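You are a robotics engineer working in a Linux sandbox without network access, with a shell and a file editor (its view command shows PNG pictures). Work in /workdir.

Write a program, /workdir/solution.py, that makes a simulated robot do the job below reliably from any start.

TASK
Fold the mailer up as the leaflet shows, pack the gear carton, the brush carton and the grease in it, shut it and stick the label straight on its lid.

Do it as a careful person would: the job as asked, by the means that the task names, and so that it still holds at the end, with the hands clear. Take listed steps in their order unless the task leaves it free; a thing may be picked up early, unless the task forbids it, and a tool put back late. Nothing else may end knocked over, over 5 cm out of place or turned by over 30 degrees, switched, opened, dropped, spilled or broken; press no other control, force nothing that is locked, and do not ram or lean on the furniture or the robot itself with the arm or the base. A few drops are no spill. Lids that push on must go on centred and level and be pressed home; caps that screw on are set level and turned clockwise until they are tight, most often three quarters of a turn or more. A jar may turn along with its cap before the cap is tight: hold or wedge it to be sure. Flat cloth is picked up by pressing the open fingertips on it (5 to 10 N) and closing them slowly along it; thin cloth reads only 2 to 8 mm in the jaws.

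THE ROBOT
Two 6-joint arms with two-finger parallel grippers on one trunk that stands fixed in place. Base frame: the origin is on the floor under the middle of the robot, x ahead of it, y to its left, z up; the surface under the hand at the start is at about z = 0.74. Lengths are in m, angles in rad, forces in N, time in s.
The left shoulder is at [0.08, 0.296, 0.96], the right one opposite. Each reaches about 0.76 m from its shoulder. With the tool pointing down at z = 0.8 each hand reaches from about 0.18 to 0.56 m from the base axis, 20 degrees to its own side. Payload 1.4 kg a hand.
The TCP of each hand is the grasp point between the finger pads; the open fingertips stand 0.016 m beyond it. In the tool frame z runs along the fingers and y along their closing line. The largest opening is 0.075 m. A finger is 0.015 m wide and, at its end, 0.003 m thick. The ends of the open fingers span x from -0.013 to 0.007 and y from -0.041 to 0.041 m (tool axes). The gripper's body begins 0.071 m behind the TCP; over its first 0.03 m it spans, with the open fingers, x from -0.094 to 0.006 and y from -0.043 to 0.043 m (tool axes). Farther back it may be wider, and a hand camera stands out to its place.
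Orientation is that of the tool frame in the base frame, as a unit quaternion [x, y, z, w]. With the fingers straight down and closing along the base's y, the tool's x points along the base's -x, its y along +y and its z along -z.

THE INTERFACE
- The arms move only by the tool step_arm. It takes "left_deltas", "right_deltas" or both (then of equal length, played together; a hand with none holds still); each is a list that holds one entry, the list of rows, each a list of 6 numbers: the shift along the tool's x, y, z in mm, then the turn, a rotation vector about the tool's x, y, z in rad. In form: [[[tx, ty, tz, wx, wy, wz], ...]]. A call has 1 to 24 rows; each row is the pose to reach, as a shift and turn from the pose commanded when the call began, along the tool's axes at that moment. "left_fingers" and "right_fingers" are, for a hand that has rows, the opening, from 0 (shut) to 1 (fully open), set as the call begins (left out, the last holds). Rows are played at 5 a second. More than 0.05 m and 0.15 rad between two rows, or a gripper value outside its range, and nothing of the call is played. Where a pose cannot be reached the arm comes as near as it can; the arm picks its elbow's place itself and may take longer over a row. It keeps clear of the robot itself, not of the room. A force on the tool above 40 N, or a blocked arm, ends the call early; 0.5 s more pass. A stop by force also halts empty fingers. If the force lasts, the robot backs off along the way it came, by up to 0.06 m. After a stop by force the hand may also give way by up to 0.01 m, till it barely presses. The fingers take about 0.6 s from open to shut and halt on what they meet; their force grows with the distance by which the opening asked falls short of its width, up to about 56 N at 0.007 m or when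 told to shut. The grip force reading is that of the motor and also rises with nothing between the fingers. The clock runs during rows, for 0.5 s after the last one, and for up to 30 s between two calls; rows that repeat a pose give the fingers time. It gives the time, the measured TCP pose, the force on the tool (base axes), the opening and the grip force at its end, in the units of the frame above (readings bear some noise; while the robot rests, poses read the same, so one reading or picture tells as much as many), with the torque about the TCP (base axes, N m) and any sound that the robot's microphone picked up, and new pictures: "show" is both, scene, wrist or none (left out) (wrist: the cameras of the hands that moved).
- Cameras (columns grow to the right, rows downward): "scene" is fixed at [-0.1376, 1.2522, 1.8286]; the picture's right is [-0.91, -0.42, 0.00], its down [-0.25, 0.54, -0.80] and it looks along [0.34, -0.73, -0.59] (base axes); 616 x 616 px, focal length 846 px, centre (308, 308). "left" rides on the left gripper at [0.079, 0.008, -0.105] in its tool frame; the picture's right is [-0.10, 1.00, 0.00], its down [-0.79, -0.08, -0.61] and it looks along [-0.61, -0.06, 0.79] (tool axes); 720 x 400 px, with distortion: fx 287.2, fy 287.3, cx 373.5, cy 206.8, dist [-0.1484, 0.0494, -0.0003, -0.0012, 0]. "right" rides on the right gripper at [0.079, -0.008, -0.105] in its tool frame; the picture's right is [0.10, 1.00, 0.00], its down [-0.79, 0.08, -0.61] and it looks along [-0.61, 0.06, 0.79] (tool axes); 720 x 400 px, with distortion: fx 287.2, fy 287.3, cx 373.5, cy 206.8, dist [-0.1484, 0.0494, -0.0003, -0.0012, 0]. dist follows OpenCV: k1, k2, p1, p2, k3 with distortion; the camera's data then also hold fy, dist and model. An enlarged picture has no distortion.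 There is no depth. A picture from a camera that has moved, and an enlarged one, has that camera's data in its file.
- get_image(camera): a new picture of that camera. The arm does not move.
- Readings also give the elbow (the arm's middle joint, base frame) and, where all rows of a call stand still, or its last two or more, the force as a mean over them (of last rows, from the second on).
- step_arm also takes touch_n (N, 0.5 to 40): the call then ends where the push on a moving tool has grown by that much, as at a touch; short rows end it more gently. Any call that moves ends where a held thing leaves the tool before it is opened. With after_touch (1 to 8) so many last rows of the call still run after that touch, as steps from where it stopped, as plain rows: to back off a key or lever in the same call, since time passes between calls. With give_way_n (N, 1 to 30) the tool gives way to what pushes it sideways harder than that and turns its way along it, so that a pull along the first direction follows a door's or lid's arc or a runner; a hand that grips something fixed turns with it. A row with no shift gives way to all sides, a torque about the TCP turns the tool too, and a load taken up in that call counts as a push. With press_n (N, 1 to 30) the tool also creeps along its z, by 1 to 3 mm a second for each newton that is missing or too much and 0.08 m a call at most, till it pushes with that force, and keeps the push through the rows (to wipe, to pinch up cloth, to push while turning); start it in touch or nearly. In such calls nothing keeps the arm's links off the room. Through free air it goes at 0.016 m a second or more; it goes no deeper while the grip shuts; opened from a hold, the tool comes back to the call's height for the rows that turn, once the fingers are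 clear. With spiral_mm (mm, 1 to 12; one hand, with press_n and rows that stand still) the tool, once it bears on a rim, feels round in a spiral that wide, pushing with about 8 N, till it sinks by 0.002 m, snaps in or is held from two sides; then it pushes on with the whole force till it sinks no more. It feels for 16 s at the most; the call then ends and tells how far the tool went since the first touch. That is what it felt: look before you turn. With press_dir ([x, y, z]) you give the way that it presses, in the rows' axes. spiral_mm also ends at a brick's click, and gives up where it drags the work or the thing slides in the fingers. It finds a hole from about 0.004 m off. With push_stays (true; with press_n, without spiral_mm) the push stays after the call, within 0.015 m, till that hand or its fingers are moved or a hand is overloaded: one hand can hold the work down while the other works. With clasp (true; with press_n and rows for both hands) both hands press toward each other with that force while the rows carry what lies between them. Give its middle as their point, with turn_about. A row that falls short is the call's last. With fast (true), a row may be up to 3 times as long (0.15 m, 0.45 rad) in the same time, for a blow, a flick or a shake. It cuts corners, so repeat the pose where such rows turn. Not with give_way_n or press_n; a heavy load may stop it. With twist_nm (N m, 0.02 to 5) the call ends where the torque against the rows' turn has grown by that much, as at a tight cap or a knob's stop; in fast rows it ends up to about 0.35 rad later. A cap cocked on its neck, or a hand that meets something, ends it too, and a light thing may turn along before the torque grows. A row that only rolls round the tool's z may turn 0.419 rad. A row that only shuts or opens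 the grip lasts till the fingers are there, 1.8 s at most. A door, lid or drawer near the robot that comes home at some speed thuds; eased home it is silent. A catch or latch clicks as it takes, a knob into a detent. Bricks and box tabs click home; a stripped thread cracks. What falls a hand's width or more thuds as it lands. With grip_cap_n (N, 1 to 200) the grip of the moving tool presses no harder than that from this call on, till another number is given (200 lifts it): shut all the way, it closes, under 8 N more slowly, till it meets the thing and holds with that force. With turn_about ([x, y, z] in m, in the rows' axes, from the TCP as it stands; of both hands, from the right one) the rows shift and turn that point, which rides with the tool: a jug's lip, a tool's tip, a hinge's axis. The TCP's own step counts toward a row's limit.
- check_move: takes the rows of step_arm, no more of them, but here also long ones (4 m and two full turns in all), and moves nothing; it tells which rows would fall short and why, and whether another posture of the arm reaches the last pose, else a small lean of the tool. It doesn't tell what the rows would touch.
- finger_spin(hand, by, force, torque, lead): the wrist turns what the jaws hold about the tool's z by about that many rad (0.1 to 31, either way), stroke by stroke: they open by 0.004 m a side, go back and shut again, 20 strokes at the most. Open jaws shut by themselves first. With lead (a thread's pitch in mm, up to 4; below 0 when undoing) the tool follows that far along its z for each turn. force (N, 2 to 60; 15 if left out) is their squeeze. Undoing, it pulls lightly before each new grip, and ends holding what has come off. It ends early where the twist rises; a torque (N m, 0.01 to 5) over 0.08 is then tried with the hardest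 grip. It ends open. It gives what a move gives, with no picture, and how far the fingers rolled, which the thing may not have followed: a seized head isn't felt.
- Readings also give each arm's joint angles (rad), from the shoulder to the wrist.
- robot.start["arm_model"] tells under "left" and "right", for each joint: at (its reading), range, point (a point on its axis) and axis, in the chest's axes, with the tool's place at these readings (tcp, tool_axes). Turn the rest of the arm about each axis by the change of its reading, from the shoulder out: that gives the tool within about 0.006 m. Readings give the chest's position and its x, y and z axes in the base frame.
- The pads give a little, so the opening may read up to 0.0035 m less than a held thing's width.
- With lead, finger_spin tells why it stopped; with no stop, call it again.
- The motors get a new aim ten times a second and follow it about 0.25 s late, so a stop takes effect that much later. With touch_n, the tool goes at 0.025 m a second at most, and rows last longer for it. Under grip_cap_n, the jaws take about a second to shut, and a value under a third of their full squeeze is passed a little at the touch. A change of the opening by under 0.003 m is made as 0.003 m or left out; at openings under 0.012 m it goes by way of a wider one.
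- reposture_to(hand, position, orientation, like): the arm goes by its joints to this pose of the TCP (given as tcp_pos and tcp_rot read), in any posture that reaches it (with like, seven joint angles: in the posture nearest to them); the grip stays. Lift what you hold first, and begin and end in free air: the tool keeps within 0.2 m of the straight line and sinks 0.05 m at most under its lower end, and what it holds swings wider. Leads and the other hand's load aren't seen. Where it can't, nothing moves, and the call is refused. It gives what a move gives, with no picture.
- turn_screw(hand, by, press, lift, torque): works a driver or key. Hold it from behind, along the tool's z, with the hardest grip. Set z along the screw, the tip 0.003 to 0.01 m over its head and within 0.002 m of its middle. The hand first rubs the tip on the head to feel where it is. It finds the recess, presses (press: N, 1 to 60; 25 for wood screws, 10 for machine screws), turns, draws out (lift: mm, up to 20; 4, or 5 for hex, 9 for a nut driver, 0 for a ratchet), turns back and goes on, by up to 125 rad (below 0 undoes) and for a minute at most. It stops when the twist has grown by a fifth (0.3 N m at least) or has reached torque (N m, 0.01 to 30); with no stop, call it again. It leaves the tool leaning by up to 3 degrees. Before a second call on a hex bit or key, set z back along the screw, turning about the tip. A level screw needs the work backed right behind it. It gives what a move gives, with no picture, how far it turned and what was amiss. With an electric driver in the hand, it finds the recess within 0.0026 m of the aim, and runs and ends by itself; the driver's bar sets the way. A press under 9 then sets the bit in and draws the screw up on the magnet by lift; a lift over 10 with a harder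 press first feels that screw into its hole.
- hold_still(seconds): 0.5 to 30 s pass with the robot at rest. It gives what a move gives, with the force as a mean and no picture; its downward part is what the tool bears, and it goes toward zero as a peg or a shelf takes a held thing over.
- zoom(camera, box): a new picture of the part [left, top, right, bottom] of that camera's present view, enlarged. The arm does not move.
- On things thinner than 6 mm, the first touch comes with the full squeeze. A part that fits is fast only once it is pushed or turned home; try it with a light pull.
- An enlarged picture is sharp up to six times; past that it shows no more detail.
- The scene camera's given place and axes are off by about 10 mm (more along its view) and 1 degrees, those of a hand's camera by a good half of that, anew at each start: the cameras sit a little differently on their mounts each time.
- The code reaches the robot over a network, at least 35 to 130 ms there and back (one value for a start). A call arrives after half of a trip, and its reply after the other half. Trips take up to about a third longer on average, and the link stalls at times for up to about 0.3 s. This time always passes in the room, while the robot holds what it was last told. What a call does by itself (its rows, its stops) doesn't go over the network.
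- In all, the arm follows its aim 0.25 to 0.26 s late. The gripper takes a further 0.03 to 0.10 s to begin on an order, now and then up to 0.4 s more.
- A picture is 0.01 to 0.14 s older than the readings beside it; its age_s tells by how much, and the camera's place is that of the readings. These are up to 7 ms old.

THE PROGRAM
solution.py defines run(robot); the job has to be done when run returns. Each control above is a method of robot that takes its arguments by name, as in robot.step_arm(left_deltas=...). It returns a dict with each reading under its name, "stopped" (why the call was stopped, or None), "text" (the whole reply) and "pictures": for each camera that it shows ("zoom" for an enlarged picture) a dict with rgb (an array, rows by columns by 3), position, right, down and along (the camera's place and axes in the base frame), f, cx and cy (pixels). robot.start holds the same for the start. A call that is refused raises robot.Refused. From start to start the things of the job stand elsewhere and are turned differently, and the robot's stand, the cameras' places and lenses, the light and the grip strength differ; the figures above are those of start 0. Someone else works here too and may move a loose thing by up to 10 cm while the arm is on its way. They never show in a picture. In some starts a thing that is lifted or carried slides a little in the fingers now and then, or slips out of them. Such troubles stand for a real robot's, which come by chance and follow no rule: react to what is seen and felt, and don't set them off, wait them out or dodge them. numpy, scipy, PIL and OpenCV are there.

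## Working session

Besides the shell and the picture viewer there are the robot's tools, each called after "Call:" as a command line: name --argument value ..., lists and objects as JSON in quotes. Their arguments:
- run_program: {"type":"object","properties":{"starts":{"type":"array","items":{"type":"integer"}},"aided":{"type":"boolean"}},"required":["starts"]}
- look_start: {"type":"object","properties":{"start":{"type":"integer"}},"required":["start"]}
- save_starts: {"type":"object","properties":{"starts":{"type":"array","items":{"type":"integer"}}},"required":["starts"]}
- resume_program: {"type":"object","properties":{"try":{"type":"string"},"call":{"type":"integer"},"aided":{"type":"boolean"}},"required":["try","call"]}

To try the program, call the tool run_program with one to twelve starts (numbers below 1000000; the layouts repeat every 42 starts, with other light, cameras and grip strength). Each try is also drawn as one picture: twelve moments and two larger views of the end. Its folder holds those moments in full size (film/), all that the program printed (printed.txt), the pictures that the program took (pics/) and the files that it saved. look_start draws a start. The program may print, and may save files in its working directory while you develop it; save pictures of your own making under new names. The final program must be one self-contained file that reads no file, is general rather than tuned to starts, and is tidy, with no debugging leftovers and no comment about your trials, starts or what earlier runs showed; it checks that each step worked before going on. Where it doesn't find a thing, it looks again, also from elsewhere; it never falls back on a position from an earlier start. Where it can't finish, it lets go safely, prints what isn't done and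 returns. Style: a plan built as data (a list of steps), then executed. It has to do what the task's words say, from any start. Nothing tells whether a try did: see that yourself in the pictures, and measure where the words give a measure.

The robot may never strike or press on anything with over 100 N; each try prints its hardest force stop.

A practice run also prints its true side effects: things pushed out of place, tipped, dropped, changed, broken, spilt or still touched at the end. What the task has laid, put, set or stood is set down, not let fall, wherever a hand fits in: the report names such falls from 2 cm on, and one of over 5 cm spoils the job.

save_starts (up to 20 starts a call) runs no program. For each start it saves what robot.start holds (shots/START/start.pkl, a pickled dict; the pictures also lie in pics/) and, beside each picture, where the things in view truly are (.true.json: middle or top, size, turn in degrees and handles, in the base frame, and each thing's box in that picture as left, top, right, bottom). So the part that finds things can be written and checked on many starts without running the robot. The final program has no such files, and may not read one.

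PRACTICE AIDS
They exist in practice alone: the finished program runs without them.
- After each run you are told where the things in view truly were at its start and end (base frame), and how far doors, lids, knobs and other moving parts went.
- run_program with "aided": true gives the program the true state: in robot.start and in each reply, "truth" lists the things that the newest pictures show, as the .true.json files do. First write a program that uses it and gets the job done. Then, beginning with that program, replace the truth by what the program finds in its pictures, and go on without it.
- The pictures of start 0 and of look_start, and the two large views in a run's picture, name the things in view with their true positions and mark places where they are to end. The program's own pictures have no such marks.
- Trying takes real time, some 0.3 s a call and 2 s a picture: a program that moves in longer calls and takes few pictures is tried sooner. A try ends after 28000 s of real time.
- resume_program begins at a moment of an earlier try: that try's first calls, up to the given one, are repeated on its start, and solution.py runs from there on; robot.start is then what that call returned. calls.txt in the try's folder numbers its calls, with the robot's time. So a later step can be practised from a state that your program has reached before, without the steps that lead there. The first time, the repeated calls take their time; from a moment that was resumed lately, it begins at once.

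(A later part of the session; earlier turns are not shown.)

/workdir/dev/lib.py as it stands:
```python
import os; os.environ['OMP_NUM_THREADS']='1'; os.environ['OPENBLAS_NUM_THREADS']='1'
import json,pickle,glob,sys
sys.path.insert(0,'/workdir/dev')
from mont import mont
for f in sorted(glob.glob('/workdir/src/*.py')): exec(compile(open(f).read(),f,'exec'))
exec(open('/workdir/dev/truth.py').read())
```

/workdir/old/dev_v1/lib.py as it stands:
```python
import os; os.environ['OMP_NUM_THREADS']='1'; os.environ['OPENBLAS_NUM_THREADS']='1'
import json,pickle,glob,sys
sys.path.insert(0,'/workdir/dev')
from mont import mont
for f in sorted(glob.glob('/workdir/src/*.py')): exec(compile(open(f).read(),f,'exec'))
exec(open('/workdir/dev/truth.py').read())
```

```bash
cd /workdir; for s in 26 32 7; do echo "=== $s"; awk '/do lock_side/{p=1} /measure/{if(p)print; p=0} /^##/{p=0} p' runs/077_start$s/log.txt | cut -c1-150 | sed 's/box\[.*//' | head -62; done
```

```text
=== 26
  do lock_side_moves  L-1 WallPinch try 0 326
     . 328 L [-198 -11 48] m[-1 1 -1] F[0 0 0] w51.8  
     . 329 L [-119 -9 92] m[-2 -1 -3] F[1 0 -1] w51.8 lt=3 lo=90 
     . 330 L [-92 -8 86] m[0 4 -1] F[1 1 -3] w51.8 li=13 lt=38 lbe=91 
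     . 331 L [-82 -7 56] m[3 3 2] F[-0 0 -2] w51.8 lt=93 li=11 
     . 332 L [-80 -3 46] m[3 -1 -2] F[-1 -0 -2] w48.1 lt=98 li=22 lbe=90 
     . 333 L [-76 -2 36] m[-2 -1 -5] F[-0 0 -4] w42.1 li=32 
     . 334 L [-78 -1 22] m[-2 -2 -3] F[0 0 -4] w35.9 li=48 
     . 335 L [-83 -2 21] m[-0 -2 1] F[-0 -1 -0] w26.2 li=60 
   !! 336 stopped in row 3 (left hand): the held thing left the tool; the commanded pose is now the 
     . 338 L [-86 -2 22] m[-1 -1 -0] F[0 -0 -1] w17.5 li=92 lt=76 
   !! 339 stopped in row 2 (left hand): the held thing left the tool; the commanded pose is now the 
     . 341 L [-88 -2 23] m[-1 -1 -1] F[-0 -0 0] w13.8 li=102 lfe=91 lt=71 
     . 342 L [-91 -2 23] m[0 -2 -1] F[-0 -0 -2] w8.6 li=110 lt=70 
     . 343 L [-92 -4 22] m[2 1 0] F[0 0 -0] w23.5  
     . 344 L [-91 -3 74] m[0 -1 1] F[0 0 0] w23.5  
     . 345 L [-87 3 73] m[-0 2 1] F[-0 0 0] w3.2  
     . 348 L [-87 3 67] m[-0 2 -1] F[-0 0 -0] w3.2  
     . 349 L [-87 3 66] m[-0 1 -0] F[-0 0 -6] w3.2 li=109 
     . 350 L [-87 3 66] m[-0 2 -0] F[-0 0 -11] w3.2  
     . 351 L [-88 3 66] m[1 2 0] F[-0 0 -16] w3.2  
     . 352 L [-87 5 115] m[-0 -0 1] F[-0 -0 0] w3.2  
   measure [355, 356, 357] [462 -20 19] moved[-2.0 -0.3 0.6] 1.7s sc 235 ag 0.80 err[-0.8 -1.6 -0.1] lfe=95(90) lo=99(90) lt=72(70) li=89(108)
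  do lock_side_moves  L-1 WallPinch try 1 357
     . 360 L [-92 -5 71] m[1 1 0] F[0 0 -0] w35.9  
     . 361 L [-92 -5 22] m[1 1 0] F[0 0 -0] w35.9  
     . 362 L [-90 -6 19] m[3 3 3] F[-0 -0 0] w18.9  
     . 363 L [-90 -4 20] m[0 0 2] F[-0 -0 1] w14.0  
     . 364 L [-90 -4 20] m[-1 0 2] F[-0 -0 -1] w8.6 li=111 
     . 365 L [-88 -4 20] m[-2 0 1] F[-1 -0 1] w23.8 li=98 
     . 366 L [-91 -6 75] m[0 2 1] F[-0 0 0] w23.5 li=62 lt=54 lfe=89 lo=52 lbe=86 
     . 367 L [-87 3 74] m[-0 1 0] F[-0 0 -0] w3.2  
     . 369 L [-87 4 66] m[-1 1 -1] F[-0 0 -0] w3.2  
     . 370 L [-86 3 65] m[-2 2 1] F[-0 0 -6] w3.2 lbe=88 
     . 371 L [-83 3 64] m[-5 2 2] F[-1 -0 -10] w3.2 li=65 lo=56 lbe=95 
     . 372 L [-83 2 64] m[-4 2 2] F[-1 -0 -15] w3.2 li=68 lt=51 
     . 373 L [-88 3 115] m[0 2 1] F[-0 0 0] w3.2 li=65 lbe=89 lo=52 
   measure [376, 377, 378] [462 -19 19] moved[-0.3 0.8 0.2] 0.6s sc 277 ag 0.84 err[-0.8 -0.5 0.0] lid=-3(1) lfe=95(89) lo=53(52) lt=53(51) li=64(65)
  do lock_side_moves  L-1 WallPinch try 2 378
     . 381 L [-97 -6 40] m[1 2 0] F[-0 0 -0] w73.7  
     . 382 L [-56 -4 52] m[-0 0 -1] F[1 0 -1] w74.0 lo=90 
     . 383 L [-70 -3 50] m[6 -0 1] F[1 -0 -0] w59.9 lfe=91 lo=84 
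     . 384 L [-79 -5 43] m[2 1 1] F[-1 -0 -1] w48.1 li=77 lt=53 lo=83 
     . 385 L [-80 -8 25] m[2 5 6] F[-0 0 -1] w42.1 lfe=89 li=82 lo=87 lt=66 
     . 386 L [-82 -9 13] m[1 5 7] F[-1 -0 -0] w36.2 li=85 lt=73 
     . 387 L [-82 -9 15] m[-1 5 7] F[-1 0 1] w27.3 li=90 
     . 388 L [-85 -9 17] m[-2 5 5] F[-1 0 0] w19.2 li=93 lo=89 lt=76 
     . 389 L [-88 -9 18] m[-2 5 4] F[-1 0 1] w12.7 li=106 lt=70 
     . 390 L [-90 -9 18] m[-1 5 4] F[-1 0 -0] w8.9 li=110 
     . 391 L [-90 -7 20] m[-0 3 2] F[-0 0 1] w23.8  
     . 392 L [-90 -5 74] m[-1 2 2] F[-0 0 1] w23.8  
     . 393 L [-87 3 73] m[-1 2 0] F[-0 1 -0] w3.5  
     . 397 L [-87 2 66] m[-1 2 -1] F[-0 1 -0] w3.5  
     . 398 L [-87 3 65] m[-0 2 1] F[-0 0 -6] w3.5  
     . 399 L [-88 3 65] m[0 2 1] F[-0 0 -11] w3.5  
     . 400 L [-88 3 65] m[1 2 1] F[0 0 -16] w3.5  
     . 401 L [-88 4 115] m[1 1 0] F[0 0 -0] w3.5 li=108 
   measure [404, 405, 406] [461 -20 19] moved[0.3 -1.0 0.2] 1.5s sc 287 ag 0.86 err[-0.5 -0.8 0.4] lfe=95(90) lo=90(90) lt=71(70) li=85(108)
  do lock_side_moves  L-1 WallPinch try 0 423
     . 426 L [-62 -5 51] m[0 1 -0] F[-0 0 -0] w74.0  
     . 427 L [-58 -5 50] m[1 2 0] F[2 1 -1] w74.2  
     . 428 L [-70 -4 49] m[7 0 2] F[1 -0 -0] w60.2 li=65 lt=56 lfe=91 lo=85 
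=== 32
  do lock_side_moves  L-1 WallPinch try 0 391
     . 393 L [-199 -11 48] m[1 1 -1] F[2 2 -2] w51.8  
     . 394 L [-119 -11 90] m[-2 1 -2] F[2 1 -2] w51.5 lo=89 
     . 395 L [-91 -9 85] m[-1 5 1] F[1 1 -3] w51.5 li=13 lt=39 lbe=91 
     . 396 L [-82 -7 59] m[2 3 -0] F[-0 1 -4] w51.8 lt=89 li=11 
     . 397 L [-80 -3 46] m[2 -0 -2] F[-1 0 -3] w47.9 lt=98 li=22 lbe=89 
     . 398 L [-74 -2 35] m[-4 -2 -5] F[-0 1 -4] w41.9 li=32 
     . 399 L [-77 -3 23] m[-4 -1 -3] F[-0 1 -4] w36.3 li=48 lfe=92 
     . 400 L [-82 -4 22] m[-1 -0 -0] F[-0 -0 -1] w26.4 li=60 
   !! 401 stopped in row 3 (left hand): the held thing left the tool; the commanded pose is now the 
     . 403 L [-88 -7 18] m[1 4 3] F[-0 -0 0] w18.5 lfe=90 li=109 lt=70 
     . 404 L [-90 -6 20] m[0 2 2] F[-0 -0 1] w14.5  
     . 405 L [-91 -7 18] m[1 3 4] F[-0 -0 -0] w8.6  
     . 406 L [-91 -6 20] m[1 2 2] F[-1 -1 1] w23.8  
     . 407 L [-90 -3 76] m[-0 -0 0] F[-0 -0 1] w23.8  
     . 408 L [-88 5 73] m[1 -0 1] F[-0 -0 1] w3.3  
     . 412 L [-87 3 66] m[-0 2 -0] F[-0 1 -1] w3.3  
     . 413 L [-87 4 66] m[-1 1 0] F[-0 0 -6] w3.3  
     . 414 L [-87 4 66] m[-1 1 -0] F[-0 -0 -11] w3.3  
     . 415 L [-86 2 65] m[-2 2 0] F[-0 0 -16] w3.3  
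     . 416 L [-88 2 116] m[0 2 -0] F[-0 0 -0] w3.3  
   measure [418, 419, 420] [370 -24 -4] moved[-1.1 -1.9 0.7] 1.2s sc 177 ag 0.78 err[0.2 -1.1 0.0] lo=90(90) lt=72(70) li=88(108)
  do lock_side_moves  L-1 WallPinch try 1 420
     . 422 L [-90 -5 71] m[-0 1 0] F[-0 0 -0] w36.0 li=107 
     . 423 L [-91 -5 21] m[0 1 1] F[-0 -0 0] w36.0  
     . 424 L [-89 -6 18] m[2 3 3] F[0 0 0] w19.1  
     . 425 L [-90 -5 19] m[1 1 3] F[-0 -1 2] w13.9  
     . 426 L [-90 -5 19] m[-0 2 3] F[-1 -1 -0] w8.6 li=111 
     . 427 L [-89 -5 21] m[-2 1 1] F[-0 -0 1] w23.8 li=98 
     . 428 L [-90 -5 74] m[-1 1 2] F[-1 -0 1] w23.8 li=63 lt=54 lo=52 lbe=86 
     . 429 L [-87 3 73] m[-0 2 1] F[-1 -0 1] w3.3  
     . 433 L [-89 4 65] m[1 1 0] F[0 1 -0] w3.3  
     . 434 L [-86 4 65] m[-2 1 1] F[-1 -1 -5] w3.3 lbe=89 
     . 435 L [-84 4 64] m[-4 1 1] F[-1 -1 -9] w3.3 li=64 lo=54 lbe=92 
   >> 436 left hand out of reach, approached as far as the arm can: row 2 (row 2: the arm would meet the robot's body; short by 0.
     . 436 L [-84 2 64] m[-4 2 2] F[-1 -1 -12] w3.3 li=67 
     . 437 L [-92 -0 108] m[4 5 8] F[-0 -0 3] w3.3 li=65 lt=52 lo=52 lbe=88 
   measure [439, 440, 441] [370 -23 -3] moved[-1.1 0.2 0.4] 1.2s sc 193 ag 0.80 err[-0.5 -0.6 0.3] lo=52(52) lt=53(52) li=65(65)
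  do lock_side_moves  L-1 WallPinch try 2 441
     . 443 L [-102 -13 32] m[5 9 7] F[-0 0 2] w73.9  
     . 444 L [-59 -10 44] m[2 6 7] F[1 0 2] w73.9 lo=88 
     . 445 L [-71 -9 42] m[8 6 9] F[0 -1 3] w60.1 lfe=92 lt=55 lo=84 
     . 446 L [-79 -12 36] m[2 9 8] F[-2 -0 1] w48.5 lfe=89 li=87 lt=48 
     . 447 L [-84 -18 17] m[6 14 14] F[-1 -1 3] w42.2 lo=88 lt=68 
     . 448 L [-81 -13 11] m[1 10 8] F[-1 1 -0] w36.6 lt=72 
     . 449 L [-83 -13 12] m[-0 10 9] F[-2 -1 4] w27.4 li=90 
     . 450 L [-86 -13 13] m[-1 10 9] F[-1 -0 3] w18.5 li=94 lt=76 
     . 451 L [-88 -14 13] m[-2 10 9] F[-2 -0 4] w13.9 lo=90 li=104 lt=71 
     . 452 L [-90 -14 13] m[-1 10 9] F[-1 -0 2] w8.6 li=110 
     . 453 L [-91 -13 14] m[0 10 8] F[-1 0 3] w23.8 li=101 
     . 454 L [-95 -13 66] m[4 9 10] F[-0 0 3] w23.8 li=62 lt=54 lo=54 lbe=86 
     . 455 L [-92 -1 66] m[4 6 8] F[-0 -0 2] w3.3 lo=52 
     . 457 L [-88 0 64] m[1 4 2] F[-0 2 -1] w3.3 lo=53 lbe=90 
     . 458 L [-86 0 64] m[-1 4 2] F[-1 1 -6] w3.3 lbe=93 
     . 459 L [-85 0 63] m[-2 5 2] F[-1 1 -11] w3.3 li=65 
   >> 460 left hand out of reach, approached as far as the arm can: row 2 (row 2: the arm would meet the robot's body; short by 0.
     . 460 L [-86 -0 63] m[-2 5 3] F[-1 0 -13] w3.3 lo=55 
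     . 461 L [-92 -2 106] m[5 7 10] F[-0 0 3] w3.3 lo=52 lbe=88 
   measure [463, 464, 465] [369 -23 -3] moved[-0.0 -0.9 0.0] 1.4s sc 186 ag 0.78 err[-0.3 -0.8 -0.1] lo=53(52) lt=54(54) li=66(65)
  do lock_side_moves  L-1 WallPinch try 0 484
     . 486 L [-105 -15 29] m[8 11 10] F[-0 -0 3] w74.2  
     . 487 L [-61 -11 43] m[4 8 8] F[1 -0 3] w74.2 li=62 lt=52 lo=87 
=== 7
  do lock_side_moves  L-1 WallPinch try 0 332
     . 334 L [-199 -11 46] m[0 1 -0] F[0 0 -1] w52.1  
     . 335 L [-120 -8 92] m[-1 -2 -3] F[1 0 -1] w52.1 lo=89 
     . 336 L [-91 -7 86] m[-1 4 0] F[1 1 -2] w51.7 li=13 lt=40 
     . 337 L [-83 -4 58] m[3 1 1] F[-0 0 -2] w52.1 lt=92 li=11 
     . 338 L [-81 -2 48] m[4 -2 -4] F[-1 0 -3] w47.9 lt=98 li=20 
     . 339 L [-74 -2 36] m[-4 -2 -5] F[-0 0 -3] w42.2 li=32 
     . 340 L [-77 -1 23] m[-3 -3 -4] F[-0 -0 -3] w36.1 li=47 
     . 341 L [-82 -1 22] m[-1 -3 0] F[-0 -1 -0] w26.2 li=59 
   !! 342 stopped in row 3 (left hand): the held thing left the tool; the commanded pose is now the 
     . 344 L [-85 -3 23] m[-2 -1 -1] F[-0 -0 -1] w17.9 li=89 lt=79 
   !! 345 stopped in row 2 (left hand): the held thing left the tool; the commanded pose is now the 
     . 347 L [-88 -2 23] m[-2 -2 -1] F[-0 -0 -0] w12.9 li=104 lt=71 
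     . 348 L [-89 -2 23] m[-1 -2 -2] F[-0 -0 -2] w8.7 li=110 lfe=90 
     . 349 L [-93 -3 22] m[2 -0 0] F[0 -0 0] w23.6  
     . 350 L [-92 -3 76] m[1 -1 0] F[-0 -0 0] w23.6  
     . 351 L [-87 4 74] m[-1 1 -0] F[-0 0 0] w3.0  
     . 355 L [-87 4 67] m[-1 1 -1] F[0 1 -0] w3.0  
     . 356 L [-85 3 66] m[-2 1 -1] F[-0 0 -6] w3.0  
     . 357 L [-85 3 66] m[-2 2 -0] F[-0 0 -11] w3.0  
     . 358 L [-86 3 65] m[-2 2 0] F[-0 0 -16] w3.0  
     . 359 L [-87 4 115] m[-0 1 1] F[0 0 -0] w3.0  
   measure [361, 362, 363] [439 -118 10] moved[-0.4 2.1 0.5] 0.6s sc 277 ag 0.87 err[-0.2 0.5 -0.1] lo=89(90) lt=66(70) li=81(108)
  do lock_side_moves  L-1 WallPinch try 1 363
     . 365 L [-62 -4 51] m[-0 0 0] F[-0 -0 0] w73.7 li=108 
     . 366 L [-57 -4 51] m[0 0 -1] F[1 0 -0] w73.7 li=64 lt=56 
     . 367 L [-71 -3 50] m[7 -0 1] F[1 -0 -0] w60.0 lfe=91 lo=84 
     . 368 L [-80 -6 39] m[3 2 5] F[-1 0 -1] w48.3 li=81 lt=54 lfe=89 
     . 369 L [-81 -9 23] m[3 5 8] F[-0 -0 -0] w42.2 li=83 lo=87 lt=67 
     . 370 L [-82 -9 11] m[2 5 8] F[-0 0 -1] w36.1 li=86 lt=72 
     . 371 L [-83 -9 13] m[-0 5 9] F[-1 -0 2] w27.4 li=90 
     . 372 L [-86 -9 15] m[-1 5 7] F[-1 0 1] w19.4 li=96 lo=89 lt=74 
     . 373 L [-90 -8 16] m[0 4 6] F[-1 -0 2] w14.4 li=108 lt=70 
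     . 374 L [-90 -8 16] m[-0 5 6] F[-1 0 -1] w8.7 li=111 
     . 375 L [-87 -7 19] m[-3 3 2] F[-1 0 1] w23.6 li=97 
     . 376 L [-92 -8 72] m[1 4 4] F[-0 1 1] w23.6 li=62 lt=54 lo=52 lbe=86 
     . 377 L [-87 4 73] m[-1 1 1] F[-0 0 0] w3.0  
     . 379 L [-86 3 66] m[-1 2 -1] F[-0 1 -0] w3.0  
     . 380 L [-86 3 66] m[-2 1 -0] F[-1 0 -6] w3.0  
     . 381 L [-84 2 65] m[-4 3 1] F[-1 0 -11] w3.0 li=65 lo=53 lbe=91 
     . 382 L [-82 2 64] m[-6 3 1] F[-1 0 -15] w3.0 li=67 lt=52 lo=56 lbe=95 
     . 383 L [-88 4 114] m[0 1 1] F[-0 -0 1] w3.0 li=65 lbe=89 lo=52 
   measure [385, 386, 387] [438 -118 10] moved[-0.3 -1.5 0.3] 1.1s sc 260 ag 0.84 err[-0.4 -0.5 0.0] lo=53(52) lt=49(52) li=70(65)
  do lock_side_moves  L-1 WallPinch try 2 387
     . 389 L [-96 -5 40] m[0 1 -0] F[-0 0 -0] w73.7  
     . 390 L [-57 -4 52] m[0 0 -1] F[1 0 -0] w73.7 lo=90 
     . 391 L [-70 -3 50] m[6 -0 0] F[1 0 -0] w60.0 lfe=91 lo=85 
     . 392 L [-80 -6 41] m[3 3 4] F[-1 -0 -1] w48.3 li=80 
     . 393 L [-81 -9 23] m[3 5 7] F[-0 -0 -1] w42.2 lfe=89 li=83 lo=87 lt=66 
     . 394 L [-83 -9 12] m[3 6 7] F[-0 0 -1] w36.1 li=86 lt=73 
     . 395 L [-82 -9 13] m[-1 5 9] F[-1 -0 2] w27.4 li=90 
     . 396 L [-87 -9 14] m[0 5 8] F[-1 -0 1] w19.0 lo=89 li=99 
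     . 397 L [-88 -9 14] m[-1 5 7] F[-1 0 2] w14.1 li=104 lt=71 
     . 398 L [-90 -9 14] m[-0 5 7] F[-1 0 -0] w8.4 li=111 
     . 399 L [-92 -7 18] m[1 3 4] F[-0 0 1] w23.6 li=107 
     . 400 L [-90 -4 74] m[-1 0 2] F[-0 0 1] w23.6  
     . 401 L [-88 5 74] m[0 0 -0] F[-0 0 0] w3.0  
     . 402 L [-88 4 66] m[0 1 -1] F[0 0 -0] w3.0  
     . 403 L [-87 3 66] m[-1 1 -0] F[0 1 -6] w3.0  
     . 404 L [-86 3 66] m[-1 1 0] F[-0 0 -11] w3.0  
     . 405 L [-87 3 65] m[-0 2 1] F[-0 0 -16] w3.0  
     . 406 L [-88 5 115] m[0 0 1] F[-0 -0 0] w3.0  
```

```bash
cd /workdir; for s in 29 34 21; do echo "=== $s"; grep pinch runs/077_start$s/log.txt; awk '/## stick/,0' runs/077_start$s/log.txt | cut -c1-170 | head -62; done
```

```text
=== 29
edge 0.134 leaflet [671 -117 87] [0.15 0.44 0.3 ] pinch Pinch(cast=Cast(worker='right', side=1), slope=60, skew=-45)
## stick the label on | call 696 t 1497 pics 190 cpu 201 real 2349
  take L-1 Clasp 696
   measure [698, 699] [357 -33 4] moved[0.1 -0.5 0.1] 0.2s sc 174 ag 0.86 err[0.4 -0.7 0.3] rw=108(89)
     . 701 L [-110 -3 20] m[0 3 2] F[-1 0 1] w0.0  box[-0.6 0.7 -0.2]
     . 701 R [111 -3 21] m[-1 3 1] F[-1 0 -0] w0.0  box[-0.6 0.7 -0.2]
     . 702 L [-94 -1 22] m[-4 1 -0] F[3 0 1] w0.0 ri=98 box[-0.9 1.0 -0.5]
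     . 702 R [94 -1 22] m[3 1 -0] F[-3 -0 1] w0.0  box[-0.9 1.0 -0.5]
  carry to [376 -54 12] 702
     . 703 L [-71 2 22] m[-3 1 0] F[3 1 1] w0.0  box[22.1 15.6 6.3]
     . 703 R [116 25 22] m[3 7 0] F[-4 0 -0] w0.0  box[22.1 15.6 6.3]
     . 704 L [-94 -2 21] m[-3 2 1] F[3 -0 2] w0.0  box[-0.2 -1.3 -1.9]
     . 704 R [94 -5 21] m[3 5 1] F[-3 0 0] w0.0  box[-0.2 -1.3 -1.9]
     . 705 L [-123 -3 80] m[0 3 2] F[-1 0 1] w0.0  box[-0.2 -1.3 -1.9]
     . 705 R [122 -0 81] m[0 0 1] F[0 -0 1] w0.0  box[-0.2 -1.3 -1.9]
   measure [707, 708] [373 -55 10] moved[0.6 -2.7 -1.9] 0.2s sc 213 ag 0.89 err[0.8 -1.4 -0.0] rw=108(89)
  do label  R+1 - try 0 708
   measure [710, 711] [373 -55 11] moved[-0.2 0.5 0.1] 0.2s sc 210 ag 0.93 err[0.5 -0.8 -0.1] rw=108(89)
   on lid None 714
   notice label 717 [244 -443 -32] [-0.2 -1.4 -0.7]
     . 719 R [322 -241 76] m[-1 2 2] F[-5 1 3] w24.1  box[-0.4 0.9 -0.1]
     . 720 R [341 -219 78] m[0 2 -1] F[-0 0 -0] w24.1  box[-0.4 0.9 -0.1]
     . 721 R [345 -214 88] m[-4 -3 -11] F[2 -1 -4] w0.4  box[-0.4 0.9 -0.1]
     . 722 R [344 -216 95] m[-2 -1 -3] F[-2 -0 -0] w0.4  box[-0.4 0.9 -0.1]
     . 723 R [349 -210 120] m[-1 0 -3] F[0 -0 -1] w0.4  box[-0.4 0.9 -0.1]
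     . 724 R [349 -210 164] m[-1 0 -2] F[-0 -0 -0] w0.4  box[-0.5 0.8 0.1]
   notice label 725 False 
   measure [727, 728] [374 -55 10] moved[0.2 0.3 -0.1] 0.1s sc 198 ag 0.93 err[0.6 -0.6 -0.0] rw=108(89)
     . 729 R [21 -9 120] m[-1 3 2] F[0 -0 0] w0.4  box[-0.6 0.6 0.0]
     . 730 R [19 -24 91] m[2 -4 -27] F[2 2 -5] w0.4  box[-0.6 0.6 0.0]
     . 731 R [19 -19 96] m[1 -6 -29] F[1 2 -5] w10.1  box[-0.9 0.8 -0.2]
     . 732 R [18 -24 93] m[2 -13 -27] F[1 -0 -4] w9.7  box[-1.1 0.8 -0.2]
     . 733 R [12 -39 89] m[8 -16 -23] F[2 -1 -3] w9.7  box[-1.5 0.4 0.0] tilt 7
     . 734 R [20 -63 114] m[0 2 1] F[0 1 -0] w10.4  box[-1.4 0.7 -0.0]
   measure [736, 737] [374 -55 11] moved[-0.1 0.5 0.2] 0.1s sc 200 ag 0.91 err[1.2 -0.3 0.3] rw=108(89)
     . 738 R [20 38 101] m[0 -0 -0] F[0 -0 0] w28.4  box[-1.2 0.3 -0.3]
     . 739 R [20 36 70] m[1 2 1] F[0 0 0] w28.4  box[-1.2 0.3 -0.3]
     . 740 R [20 35 60] m[1 3 2] F[0 0 -4] w28.4  box[-1.2 0.3 -0.3]
     . 741 R [19 34 68] m[1 4 3] F[0 0 1] w28.4  box[-1.2 0.3 -0.3]
     . 742 R [20 19 69] m[1 2 2] F[0 0 1] w28.4  box[-1.2 0.3 -0.3]
     . 743 R [21 19 59] m[-1 3 2] F[-0 0 -4] w28.4  box[-1.2 0.3 -0.3]
     . 744 R [20 20 68] m[1 2 3] F[-0 0 0] w28.4  box[-1.2 0.3 -0.3]
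     . 745 R [21 6 70] m[-0 0 1] F[-0 0 -0] w28.4  box[-1.2 0.3 -0.3]
     . 746 R [21 3 58] m[-1 3 2] F[-0 -0 -3] w28.4  box[-1.2 0.3 -0.3]
     . 747 R [20 3 67] m[0 3 3] F[-0 0 1] w28.4  box[-1.2 0.3 -0.3]
     . 748 R [21 -12 68] m[-1 2 2] F[-0 -0 1] w28.4  box[-1.2 0.3 -0.3]
     . 749 R [21 -13 58] m[-0 3 2] F[-0 -0 -3] w28.4  box[-1.2 0.3 -0.3]
     . 750 R [21 -12 67] m[-0 2 2] F[-0 -0 1] w28.4  box[-1.2 0.3 -0.3]
     . 751 R [21 -28 68] m[0 1 1] F[-0 -0 0] w28.4  box[-1.2 0.3 -0.3]
     . 752 R [20 -31 57] m[1 3 2] F[0 -0 -3] w28.4  box[-1.2 0.3 -0.3]
     . 753 R [20 -29 67] m[0 2 2] F[-0 -0 1] w28.4  box[-1.2 0.3 -0.3]
     . 754 R [21 -29 110] m[-0 1 -1] F[-0 0 -0] w28.4  box[-1.2 0.3 -0.3]
   measure [756, 757] [374 -55 11] moved[0.1 -0.2 -0.0] 0.4s sc 281 ag 0.95 err[1.3 -0.4 0.2] lid=91(91) rw=108(89)
   on lid None 760
  do label  R+1 - try 1 760
   measure [762, 763] [374 -55 11] moved[-0.0 -0.1 0.1] 0.2s sc 274 ag 0.94 err[1.3 -0.5 0.3] rw=108(89)
   on lid None 766
   notice label 768 False 
   notice label 770 False 
   notice label 773 False 
   notice label 775 False 
   notice label 777 False 
   notice label 779 False 
=== 34
edge 0.29 leaflet [814 26 81] [0.15 0.41 0.3 ] pinch Pinch(cast=Cast(worker='right', side=1), slope=40, skew=0)
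## stick the label on | call 628 t 1330 pics 161 cpu 134 real 2317
  do label  R+1 - try 0 628
   measure [630, 631] [363 -49 4] moved[0.3 -0.5 0.3] 0.2s sc 224 ag 0.90 err[-1.4 0.5 0.1] 
   on lid None 634
   notice label 637 [571 -234 4] [-1.4 1.1 -0.1]
     . 639 R [201 138 74] m[-0 1 3] F[-0 -2 2] w23.9  box[1.5 -0.6 -0.0]
     . 640 R [201 169 75] m[-0 0 2] F[-0 -1 1] w23.9  box[1.5 -0.6 -0.0]
     . 641 R [201 171 84] m[-1 -2 -7] F[0 3 -3] w0.1  box[1.5 -0.6 -0.0]
     . 642 R [201 171 92] m[-0 -2 0] F[-0 -1 1] w0.1  box[1.5 -0.6 -0.0]
     . 643 R [200 179 115] m[1 -0 2] F[-0 -1 1] w0.1  box[1.5 -0.6 -0.0]
     . 644 R [200 178 160] m[-0 1 2] F[0 -0 0] w0.1  box[1.5 -0.6 -0.0]
   notice label 645 False 
   measure [647, 648] [363 -49 4] moved[0.1 0.0 0.0] 0.1s sc 130 ag 0.85 err[-1.3 0.5 0.2] 
     . 649 R [23 -8 120] m[-2 2 1] F[-0 0 0] w0.1  box[1.3 -0.5 -0.2]
     . 650 R [22 -27 68] m[-1 -1 -4] F[-0 1 -1] w0.1  box[2.0 -0.6 -0.2]
     . 651 R [22 -26 67] m[-2 1 0] F[-0 1 -0] w10.2  box[1.3 -0.5 -0.2]
     . 652 R [21 -36 65] m[-1 -0 1] F[0 -1 1] w10.2  box[2.4 -8.6 -1.0]
     . 653 R [21 -54 66] m[0 -1 -0] F[0 -1 1] w10.2  box[4.9 -24.9 -4.9]
     . 654 R [24 -63 113] m[-3 1 3] F[-0 -2 2] w10.2 lid=77 tuck=100 box[8.7 -45.8 -13.4] tilt 5
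   measure [656, 657] [324 -65 -2] moved[13.6 -39.7 -6.1] 9.1s sc 203 ag 0.82 err[-1.9 0.9 -0.1] tuck=50(100)
   measure [660, 661] [317 -65 -1] moved[0.3 -7.1 0.7] 1.1s sc 107 ag 0.78 err[-2.5 -0.4 0.2] tuck=63(100)
     . 662 R [22 39 100] m[-1 -1 1] F[-0 -0 1] w28.1  box[2.5 0.4 -0.2]
     . 663 R [21 39 72] m[-0 -1 -0] F[-0 -0 -0] w28.1  box[2.5 0.4 -0.2]
     . 664 R [22 37 61] m[-1 1 0] F[-0 -0 -4] w28.1 lid=89 tuck=91 box[2.5 0.4 -0.2]
     . 665 R [22 37 70] m[-1 1 1] F[-0 0 -0] w28.1  box[2.5 0.4 -0.2]
     . 666 R [22 20 70] m[-2 1 0] F[-0 0 -0] w28.1  box[2.5 0.4 -0.2]
     . 667 R [22 20 59] m[-2 2 1] F[-0 -0 -3] w28.1 lid=91 tuck=88 box[2.5 0.4 -0.2]
     . 668 R [22 21 71] m[-2 0 0] F[-0 0 -0] w28.1  box[2.5 0.4 -0.2]
     . 669 R [22 5 69] m[-1 1 1] F[-0 -0 1] w28.1  box[2.5 0.4 -0.2]
     . 670 R [23 4 59] m[-2 2 1] F[-0 0 -3] w28.1  box[2.5 0.4 -0.2]
     . 671 R [21 6 69] m[0 -0 1] F[-0 0 -0] w28.1  box[2.5 0.4 -0.2]
     . 672 R [22 -11 68] m[-1 1 1] F[-0 0 0] w28.1  box[2.5 0.4 -0.2]
     . 673 R [23 -11 58] m[-2 1 2] F[-0 -0 -3] w28.1  box[2.5 0.4 -0.2]
     . 674 R [24 -10 69] m[-3 0 1] F[-0 0 0] w28.1  box[2.5 0.4 -0.2]
     . 675 R [23 -28 69] m[-2 1 -0] F[-0 0 -0] w28.1  box[2.5 0.4 -0.2]
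     . 676 R [24 -30 58] m[-4 3 1] F[-0 0 -4] w28.1  box[2.5 0.4 -0.2] tilt 1
     . 677 R [22 -28 69] m[-1 1 -0] F[-0 0 -0] w28.1  box[2.5 0.4 -0.2]
     . 678 R [22 -26 109] m[-2 -1 -0] F[-0 -0 -0] w28.1  box[2.5 0.4 -0.2]
   measure [680, 681] [318 -65 -1] moved[-0.2 1.1 -0.1] 1.3s sc 281 ag 0.92 err[-2.6 0.7 0.1] front=80(89) lid=90(91)
   on lid None 684
!!!! Setback at 'stick the label on': the hands have no room here
  let go 684
   measure [686, 687] [318 -66 -1] moved[1.0 0.4 -0.1] 0.2s sc 253 ag 0.90 err[-1.7 1.0 -0.1] front=80(89)
   route 1.1s from [318 -66 -1]
        stick the label on             R+1 - [358 -106 -1] 22 ['L-1 Clasp 3']
  take L-1 Clasp 687
   measure [689, 690] [319 -66 -1] moved[0.2 0.5 0.1] 0.1s sc 193 ag 0.87 err[-1.4 1.6 0.1] front=79(89)
     . 692 L [-110 -2 21] m[1 2 1] F[0 0 0] w0.0  box[1.4 -1.6 -0.1]
     . 692 R [110 -2 22] m[-1 2 0] F[-1 1 -1] w0.0  box[1.4 -1.6 -0.1]
     . 693 L [-95 -1 22] m[-2 1 0] F[3 0 1] w0.0  box[1.4 -1.8 0.1]
     . 693 R [95 0 23] m[2 -0 -1] F[-4 0 0] w0.0  box[1.4 -1.8 0.1]
  carry to [358 -106 -1] 693
     . 694 L [-57 38 21] m[-2 3 1] F[3 -0 1] w0.0  box[39.8 35.5 -1.0]
     . 694 R [133 36 22] m[3 4 -0] F[-4 1 -1] w0.0  box[39.8 35.5 -1.0]
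     . 695 L [-95 -2 21] m[-2 2 1] F[3 -0 1] w0.0  box[2.1 -4.8 -0.9]
     . 695 R [95 -3 23] m[2 3 -0] F[-4 1 -2] w0.0  box[2.1 -4.8 -0.9]
     . 696 L [-123 -2 79] m[0 2 3] F[-0 0 1] w0.0  box[2.1 -5.0 -0.9]
     . 696 R [123 0 82] m[-0 -0 0] F[-0 0 -0] w0.0  box[2.1 -5.0 -0.9]
   measure [698, 699] [355 -105 -2] moved[-1.3 -3.4 -0.9] 0.6s sc 189 ag 0.82 err[-3.4 1.5 0.0] 
  do label  R+1 - try 0 699
   measure [701, 702] [354 -106 -2] moved[1.6 -0.5 0.0] 0.6s sc 162 ag 0.78 err[-1.8 1.0 0.0] 
   on lid None 705
=== 21
edge 0.194 leaflet [734 -20 86] [0.15 0.44 0.3 ] pinch Pinch(cast=Cast(worker='right', side=1), slope=50, skew=-15)
## stick the label on | call 616 t 1339 pics 158 cpu 129 real 2209
  do label  R+1 - try 0 616
   measure [618, 619] [347 -6 4] moved[-0.2 -0.3 0.1] 0.2s sc 259 ag 0.83 err[-0.1 -0.2 0.3] 
   on lid None 622
   notice label 625 [363 -410 -22] [-1.5 -0.9 0.0]
     . 627 R [381 -62 78] m[-1 3 -1] F[1 0 -1] w23.9  box[0.1 0.2 -0.3]
     . 628 R [393 -33 77] m[0 1 0] F[1 1 -1] w23.9  box[0.1 0.2 -0.3]
   !! 629 stopped in row 1 (right hand): the force on the tool passed its limit at 40 N (the reading
!!!! Setback at 'stick the label on': stopped in row 1 (right hand): the force on the tool passed its limit at 40 N (the readings are from after the stop); the commanded 
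  let go 629
   measure [635, 636] [347 -6 4] moved[-0.5 -0.2 0.1] 0.2s sc 198 ag 0.80 err[-0.6 -0.1 0.2] 
  do label  R+1 - try 0 636
   measure [638, 639] [347 -7 4] moved[1.0 0.6 -0.1] 0.2s sc 222 ag 0.85 err[0.4 0.5 0.1] 
   on lid None 642
   notice label 644 False 
   notice label 646 False 
   notice label 649 False 
   notice label 651 False 
   notice label 653 False 
   notice label 655 False 
   notice label 657 False 
   notice label 659 False 
   notice label 661 False 
   notice label 663 False 
   notice label 665 False 
!!!! Setback at 'stick the label on': the label is nowhere to be seen
  let go 665
   measure [667, 668] [344 -6 3] moved[-0.5 -2.7 -1.0] 0.6s sc 253 ag 0.85 err[-0.4 -0.4 0.2] 
  do label  R+1 - try 0 668
   measure [670, 671] [344 -6 3] moved[-0.0 -0.2 -0.0] 0.2s sc 247 ag 0.82 err[-0.4 -0.6 0.2] 
   on lid None 674
   notice label 677 False 
   notice label 679 False 
   notice label 682 False 
   notice label 684 False 
   notice label 686 False 
   notice label 688 False 
   notice label 690 False 
   notice label 693 False 
   notice label 695 False 
   notice label 697 False 
   notice label 699 False 
!!!! Setback at 'stick the label on': the label is nowhere to be seen
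  let go 699
   measure [701, 702] [345 -7 2] moved[0.5 0.3 -0.3] 0.2s sc 221 ag 0.87 err[0.3 0.1 -0.0] 
  do label  R+1 - try 0 702
   measure [704, 705] [344 -7 2] moved[0.1 -0.2 0.2] 0.2s sc 222 ag 0.89 err[0.4 -0.1 0.1] 
   on lid None 708
   notice label 712 False 
   notice label 714 False 
   notice label 717 False 
   notice label 719 False 
   notice label 721 False 
   notice label 723 False 
   notice label 725 False 
   notice label 727 False 
   notice label 729 False 
   notice label 731 False 
   notice label 733 False 
!!!! Setback at 'stick the label on': the label is nowhere to be seen
!!!! Stopped because the label is nowhere to be seen. Not done: stick the label on.
## end call 733 t 1532 pics 214 cpu 153 real 2478
```

View /workdir/runs/077_start21/film.png

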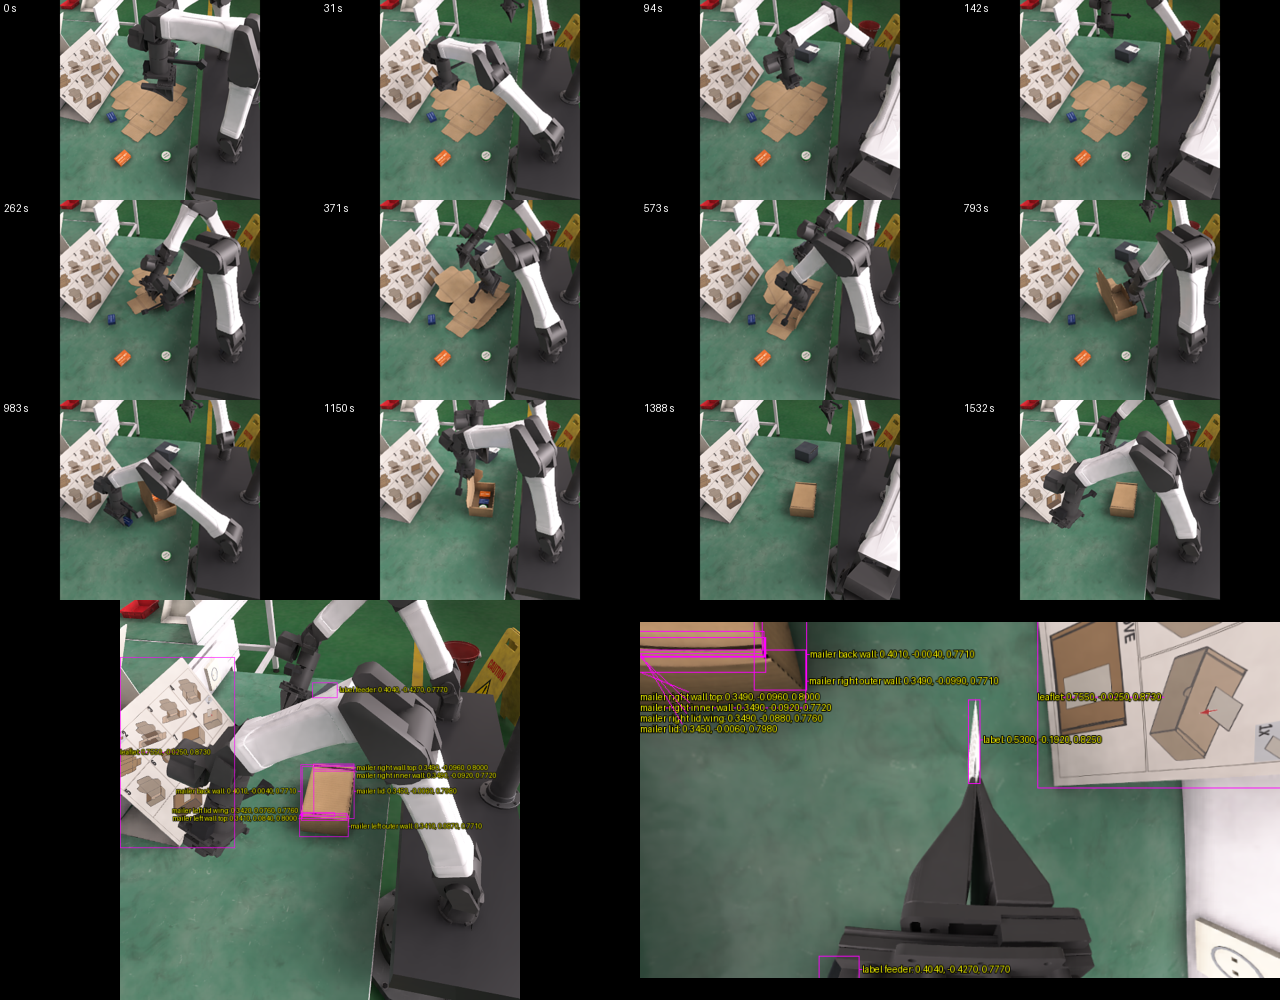

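```bash
cd /workdir; ls runs/077_start21/pics | tail -75 | head -30; cat dev/mont.py; cat dev/data.py; for s in 7 38 13 14; do echo "=== $s"; grep pinch runs/077_start$s/log.txt; awk '/do label/,0' runs/077_start$s/log.txt | cut -c1-170 | head -20; done
```

```text
714_left.png
716_left.json
716_left.png
718_left.json
718_left.png
720_left.json
720_left.png
722_right.json
722_right.png
723_zoom.json
723_zoom.png
725_right.json
725_right.png
726_zoom.json
726_zoom.png
727_zoom.json
727_zoom.png
729_right.json
729_right.png
732_right.json
732_right.png
734_right.json
734_right.png
737_scene.json
737_scene.png
739_right.json
739_right.png
741_right.json
741_right.png
743_right.json
import sys,cv2,numpy as np
def mont(files,out,cols,scale=1.0,labels=None):
    ims=[cv2.imread(f) if isinstance(f,str) else f for f in files]
    h=max(i.shape[0] for i in ims); w=max(i.shape[1] for i in ims)
    rows=(len(ims)+cols-1)//cols
    M=np.zeros((rows*h,cols*w,3),np.uint8)
    for k,i in enumerate(ims):
        i=i.copy()
        if labels: cv2.putText(i,str(labels[k]),(5,25),0,0.8,(0,255,255),2)
        M[(k//cols)*h:(k//cols)*h+i.shape[0],(k%cols)*w:(k%cols)*w+i.shape[1]]=i
    if scale!=1: M=cv2.resize(M,None,fx=scale,fy=scale,interpolation=cv2.INTER_AREA if scale<1 else cv2.INTER_CUBIC)
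    cv2.imwrite(out,M)
if __name__=='__main__':
    mont(sys.argv[4:],sys.argv[1],int(sys.argv[2]),float(sys.argv[3]),[f.split('/')[-1][:-4] if 'shots' not in f else f.split('/')[1] for f in sys.argv[4:]])
exec(open('/workdir/dev/lib.py').read())
import glob,json,pickle
from PIL import Image
def records(run):
    d=f'/workdir/runs/{run}'; out=[]
    calls=[int(l.split()[0]) for l in open(d+'/calls.txt') if l.split()[-1] in('get_image','zoom')]
    files=sorted([f for f in glob.glob(d+'/pics/*.png') if not os.path.basename(f).startswith('000')],key=lambda f:int(os.path.basename(f).split('_')[0]))
    fn=dict(zip(calls[-len(files):],files))
    with open(d+'/records.pkl','rb') as f:
        try:
            while 1:
                r=pickle.load(f); r['run']=run
                for v in r['views']: v['file']=fn[v['call']]
                out.append(r)
        except EOFError: pass
    return out
def view_of(v):
    p=json.load(open(v['file'][:-4]+'.json')); p['rgb']=np.array(Image.open(v['file']).convert('RGB')); w=View(p); w.frame=v['frame']; w.camera=v['camera']; return w
def overlay(view,box,angles,colour=(0,255,255),img=None,k=1):
    img=cv2.resize(view.rgb,None,fx=k,fy=k,interpolation=cv2.INTER_CUBIC) if img is None else img
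    fr={n:box@f for n,f in panel_frames(angles).items()}
    for n,(*_,o) in PANELS.items():
        p,_=_edge_samples(o,2.5); P=apply(fr[n],np.c_[p*MM,0*p[:,0]]); P=P[~card_hides(fr,view.frame[:3,3],P,2*MM)]
        for u in view.project(P):
            if np.isfinite(u).all(): cv2.circle(img,(int((u[0]+.5)*k),int((u[1]+.5)*k)),0,colour,-1)
    return img
def sheet(imgs,cols,path,h=400):
    imgs=[cv2.resize(i,None,fx=h/i.shape[0],fy=h/i.shape[0],interpolation=cv2.INTER_AREA) if i.shape[0]!=h else i for i in imgs]
    rows=[np.hstack(imgs[i:i+cols]) for i in range(0,len(imgs),cols)]; w=max(r.shape[1] for r in rows)
    Image.fromarray(np.vstack([np.pad(r,((0,0),(0,w-r.shape[1]),(0,0))) for r in rows])).save(path)
=== 7
edge 0.188 leaflet [731 -85 88] [0.15 0.44 0.3 ] pinch Pinch(cast=Cast(worker='right', side=1), slope=50, skew=-30)
  do label  R+1 - try 0 1056
   measure [1058, 1059] [378 25 10] moved[-0.3 -0.1 0.1] 0.5s sc 201 ag 0.82 err[0.4 -0.7 -0.0] 
   on lid None 1062
   notice label 1066 [301 -406 -24] [-0.8 -1.1 -0.5]
     . 1068 R [381 -196 77] m[-0 -1 -0] F[-2 -1 1] w23.9  box[-0.4 0.7 0.0]
     . 1069 R [398 -170 77] m[-0 -1 -0] F[-1 -0 1] w23.9  box[-0.4 0.7 0.0]
     . 1070 R [401 -167 85] m[-4 -4 -8] F[-0 -0 -3] w0.4  box[-0.4 0.7 0.0]
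     . 1071 R [400 -170 95] m[-2 -1 -2] F[-2 -1 1] w0.4  box[-0.4 0.7 0.0]
     . 1072 R [405 -162 118] m[-2 -1 -1] F[-3 -1 2] w0.4  box[-0.4 0.7 0.0]
     . 1073 R [405 -162 163] m[-2 -1 -1] F[-3 -1 1] w0.4  box[-0.4 0.7 0.0]
   notice label 1074 False 
   measure [1076, 1077] [378 24 10] moved[1.1 0.2 -0.0] 0.2s sc 126 ag 0.79 err[1.4 -0.4 0.1] 
     . 1078 R [21 -8 122] m[0 1 -1] F[0 -0 -0] w0.4  box[-1.4 0.4 -0.1]
     . 1079 R [21 -27 69] m[-0 -1 -5] F[0 0 -0] w0.4  box[-1.4 0.4 -0.1]
     . 1080 R [22 -24 72] m[-1 -1 -5] F[0 -0 -0] w10.3  box[-1.5 -0.4 -0.5]
     . 1081 R [21 -36 68] m[-0 -1 -2] F[0 -1 -0] w10.3  box[-1.5 -0.4 -0.5]
     . 1082 R [21 -53 66] m[-0 -2 -0] F[-0 -1 0] w10.3  box[-0.8 -0.5 -0.7]
     . 1083 R [21 -60 116] m[-1 -1 -1] F[-0 -1 0] w10.3  box[-0.8 -0.5 -0.7]
   measure [1085, 1086] [378 24 9] moved[-0.1 -0.2 -0.5] 0.2s sc 220 ag 0.89 err[0.9 0.3 0.1] 
     . 1087 R [21 38 101] m[-0 0 1] F[0 -0 0] w28.1  box[-0.9 -0.3 -0.1]
=== 38
edge 0.284 leaflet [819 43 92] [0.15 0.45 0.3 ] pinch Pinch(cast=Cast(worker='right', side=-1), slope=40, skew=-15)
  do label  R-1 - try 0 679
   measure [681, 682] [389 -42 10] moved[0.1 -0.2 0.1] 0.5s sc 293 ag 0.89 err[-0.2 0.5 0.4] 
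   on lid None 685
   notice label 688 False 
   notice label 690 False 
   notice label 693 [344 -351 17] [-1.0 2.2 -0.2]
     . 695 R [304 -151 78] m[0 0 -1] F[-0 1 -0] w24.1  box[0.2 -0.6 -0.2]
     . 696 R [301 -122 78] m[-1 1 -1] F[-1 1 -1] w24.1  box[0.2 -0.6 -0.2]
     . 697 R [303 -118 87] m[-3 -3 -10] F[-2 4 -4] w0.3  box[0.2 -0.6 -0.2]
     . 698 R [300 -121 94] m[0 -0 -2] F[-0 1 -1] w0.3  box[0.2 -0.6 -0.2]
     . 699 R [299 -111 118] m[-0 -0 -1] F[-0 0 -0] w0.3  box[0.2 -0.6 -0.2]
     . 700 R [298 -112 164] m[0 1 -1] F[-0 1 -1] w0.3  box[0.2 -0.6 -0.2]
   notice label 701 False 
   measure [703, 704] [388 -42 10] moved[0.1 -0.5 0.0] 0.2s sc 243 ag 0.94 err[-0.1 0.1 0.3] 
     . 705 R [23 -9 120] m[-2 3 2] F[-2 2 -2] w0.3  box[0.1 -0.1 -0.3]
     . 706 R [21 -25 69] m[0 -2 -5] F[-2 2 -3] w0.3  box[-0.5 1.0 -0.3]
     . 707 R [22 -27 64] m[-1 2 3] F[-0 -0 1] w10.1  box[-0.6 0.8 -0.3]
     . 708 R [23 -36 66] m[-2 -1 -1] F[-1 1 -1] w10.1  box[2.6 -7.5 -1.7]
     . 709 R [22 -55 66] m[-1 0 -0] F[-1 1 -1] w10.1  box[3.8 -11.1 -2.8]
     . 710 R [21 -60 117] m[-0 -1 -1] F[-0 1 -1] w10.1  box[3.8 -11.1 -2.8]
=== 13
edge 0.194 leaflet [718 73 90] [0.15 0.45 0.3 ] pinch Pinch(cast=Cast(worker='right', side=-1), slope=40, skew=0)
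  do label  R-1 - try 0 700
   measure [702, 703] [390 -24 22] moved[1.1 -0.2 -0.0] 0.1s sc 243 ag 0.90 err[0.8 0.7 -0.2] 
   on lid None 706
   notice label 709 [451 -318 29] [-0.4 -0.0 -0.1]
     . 711 R [302 -109 77] m[1 2 0] F[-0 2 -1] w24.0  box[-1.1 -1.0 0.5]
     . 712 R [300 -77 77] m[-0 -0 -0] F[0 1 0] w24.0  box[-1.1 -1.0 0.5]
     . 713 R [303 -73 86] m[-3 -5 -9] F[-0 2 -2] w0.2  box[-1.1 -1.0 0.5]
     . 714 R [299 -76 93] m[1 -1 -1] F[0 1 0] w0.2  box[-1.1 -1.0 0.5]
     . 715 R [298 -67 117] m[0 -0 1] F[0 -0 0] w0.2  box[-1.1 -1.0 0.5]
     . 716 R [298 -66 163] m[0 -1 -0] F[0 0 0] w0.2  box[-1.1 -1.0 0.5]
   notice label 717 False 
   measure [719, 720] [389 -23 22] moved[-0.7 -0.5 0.0] 0.1s sc 191 ag 0.90 err[0.1 0.2 -0.1] 
     . 721 R [21 -8 120] m[-1 2 2] F[-0 1 -0] w0.2  box[-0.1 -0.2 0.1]
     . 722 R [20 -25 70] m[0 -3 -6] F[-1 3 -3] w0.2  box[-0.9 1.8 -0.0]
     . 723 R [21 -25 67] m[0 1 1] F[-0 0 0] w10.2  box[-1.0 2.4 0.0]
     . 724 R [21 -37 65] m[-1 0 1] F[0 -0 0] w10.2  box[-0.7 1.2 -0.5]
     . 725 R [21 -55 66] m[-0 0 0] F[-0 0 0] w10.2  box[-0.7 1.1 -0.5]
     . 726 R [21 -61 116] m[-0 -0 -1] F[-0 1 -0] w10.2  box[-0.7 1.1 -0.5]
   measure [728, 729] [390 -23 21] moved[-0.3 1.5 -0.5] 0.1s sc 204 ag 0.90 err[0.5 0.4 0.0] 
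     . 730 R [20 37 101] m[0 1 0] F[0 -0 0] w28.0  box[-0.5 -0.4 -0.0]
=== 14
edge 0.137 leaflet [686 -101 92] [0.15 0.44 0.3 ] pinch Pinch(cast=Cast(worker='right', side=-1), slope=40, skew=0)
  do label  R-1 - try 0 734
   measure [736, 737] [392 -24 20] moved[0.0 -0.2 0.3] 0.4s sc 277 ag 0.84 err[-1.0 -0.2 0.5] 
   on lid None 740
   notice label 743 [433 -332 29] [-2.1 1.3 -0.5]
     . 745 R [312 -119 79] m[0 1 -1] F[-0 1 -1] w24.0  box[1.2 0.3 -0.1]
     . 746 R [308 -88 78] m[-0 -0 -1] F[-0 1 -0] w24.0  box[1.2 0.3 -0.1]
     . 747 R [308 -87 85] m[-1 -1 -7] F[-0 4 -4] w0.2  box[1.2 0.3 -0.1]
     . 748 R [308 -86 93] m[-1 -3 -1] F[0 -0 1] w0.2  box[1.2 0.3 -0.1]
     . 749 R [306 -77 118] m[0 -2 -1] F[0 -0 0] w0.2  box[1.2 0.3 -0.1]
     . 750 R [305 -77 163] m[1 -2 -1] F[0 -1 1] w0.2  box[1.2 0.3 -0.1]
   notice label 751 False 
   measure [753, 754] [391 -25 19] moved[0.8 -0.8 -0.2] 0.3s sc 179 ag 0.83 err[-0.3 -1.0 -0.2] 
     . 755 R [22 -7 122] m[-2 1 -1] F[-1 2 -2] w0.2  box[0.3 1.0 0.2]
     . 756 R [21 -25 68] m[-0 -3 -4] F[-0 1 -1] w0.2  box[0.3 1.0 0.2]
     . 757 R [22 -25 66] m[-2 1 1] F[-0 0 -0] w10.2  box[0.3 1.0 0.2]
     . 758 R [21 -33 68] m[-1 -4 -3] F[0 -2 2] w10.2  box[1.8 -3.7 -1.9]
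     . 759 R [22 -53 66] m[-1 -1 -0] F[0 -1 1] w10.2  box[2.8 -6.6 -2.9]
     . 760 R [22 -60 115] m[-1 -2 0] F[1 -2 2] w10.2  box[2.7 -6.6 -2.9]
   measure [762, 763] [385 -30 17] moved[2.5 -7.3 -2.7] 0.3s sc 224 ag 0.85 err[-0.2 -0.8 0.2] 
     . 764 R [23 39 99] m[-2 -1 2] F[-0 0 0] w28.0  box[0.2 0.8 -0.2]
```

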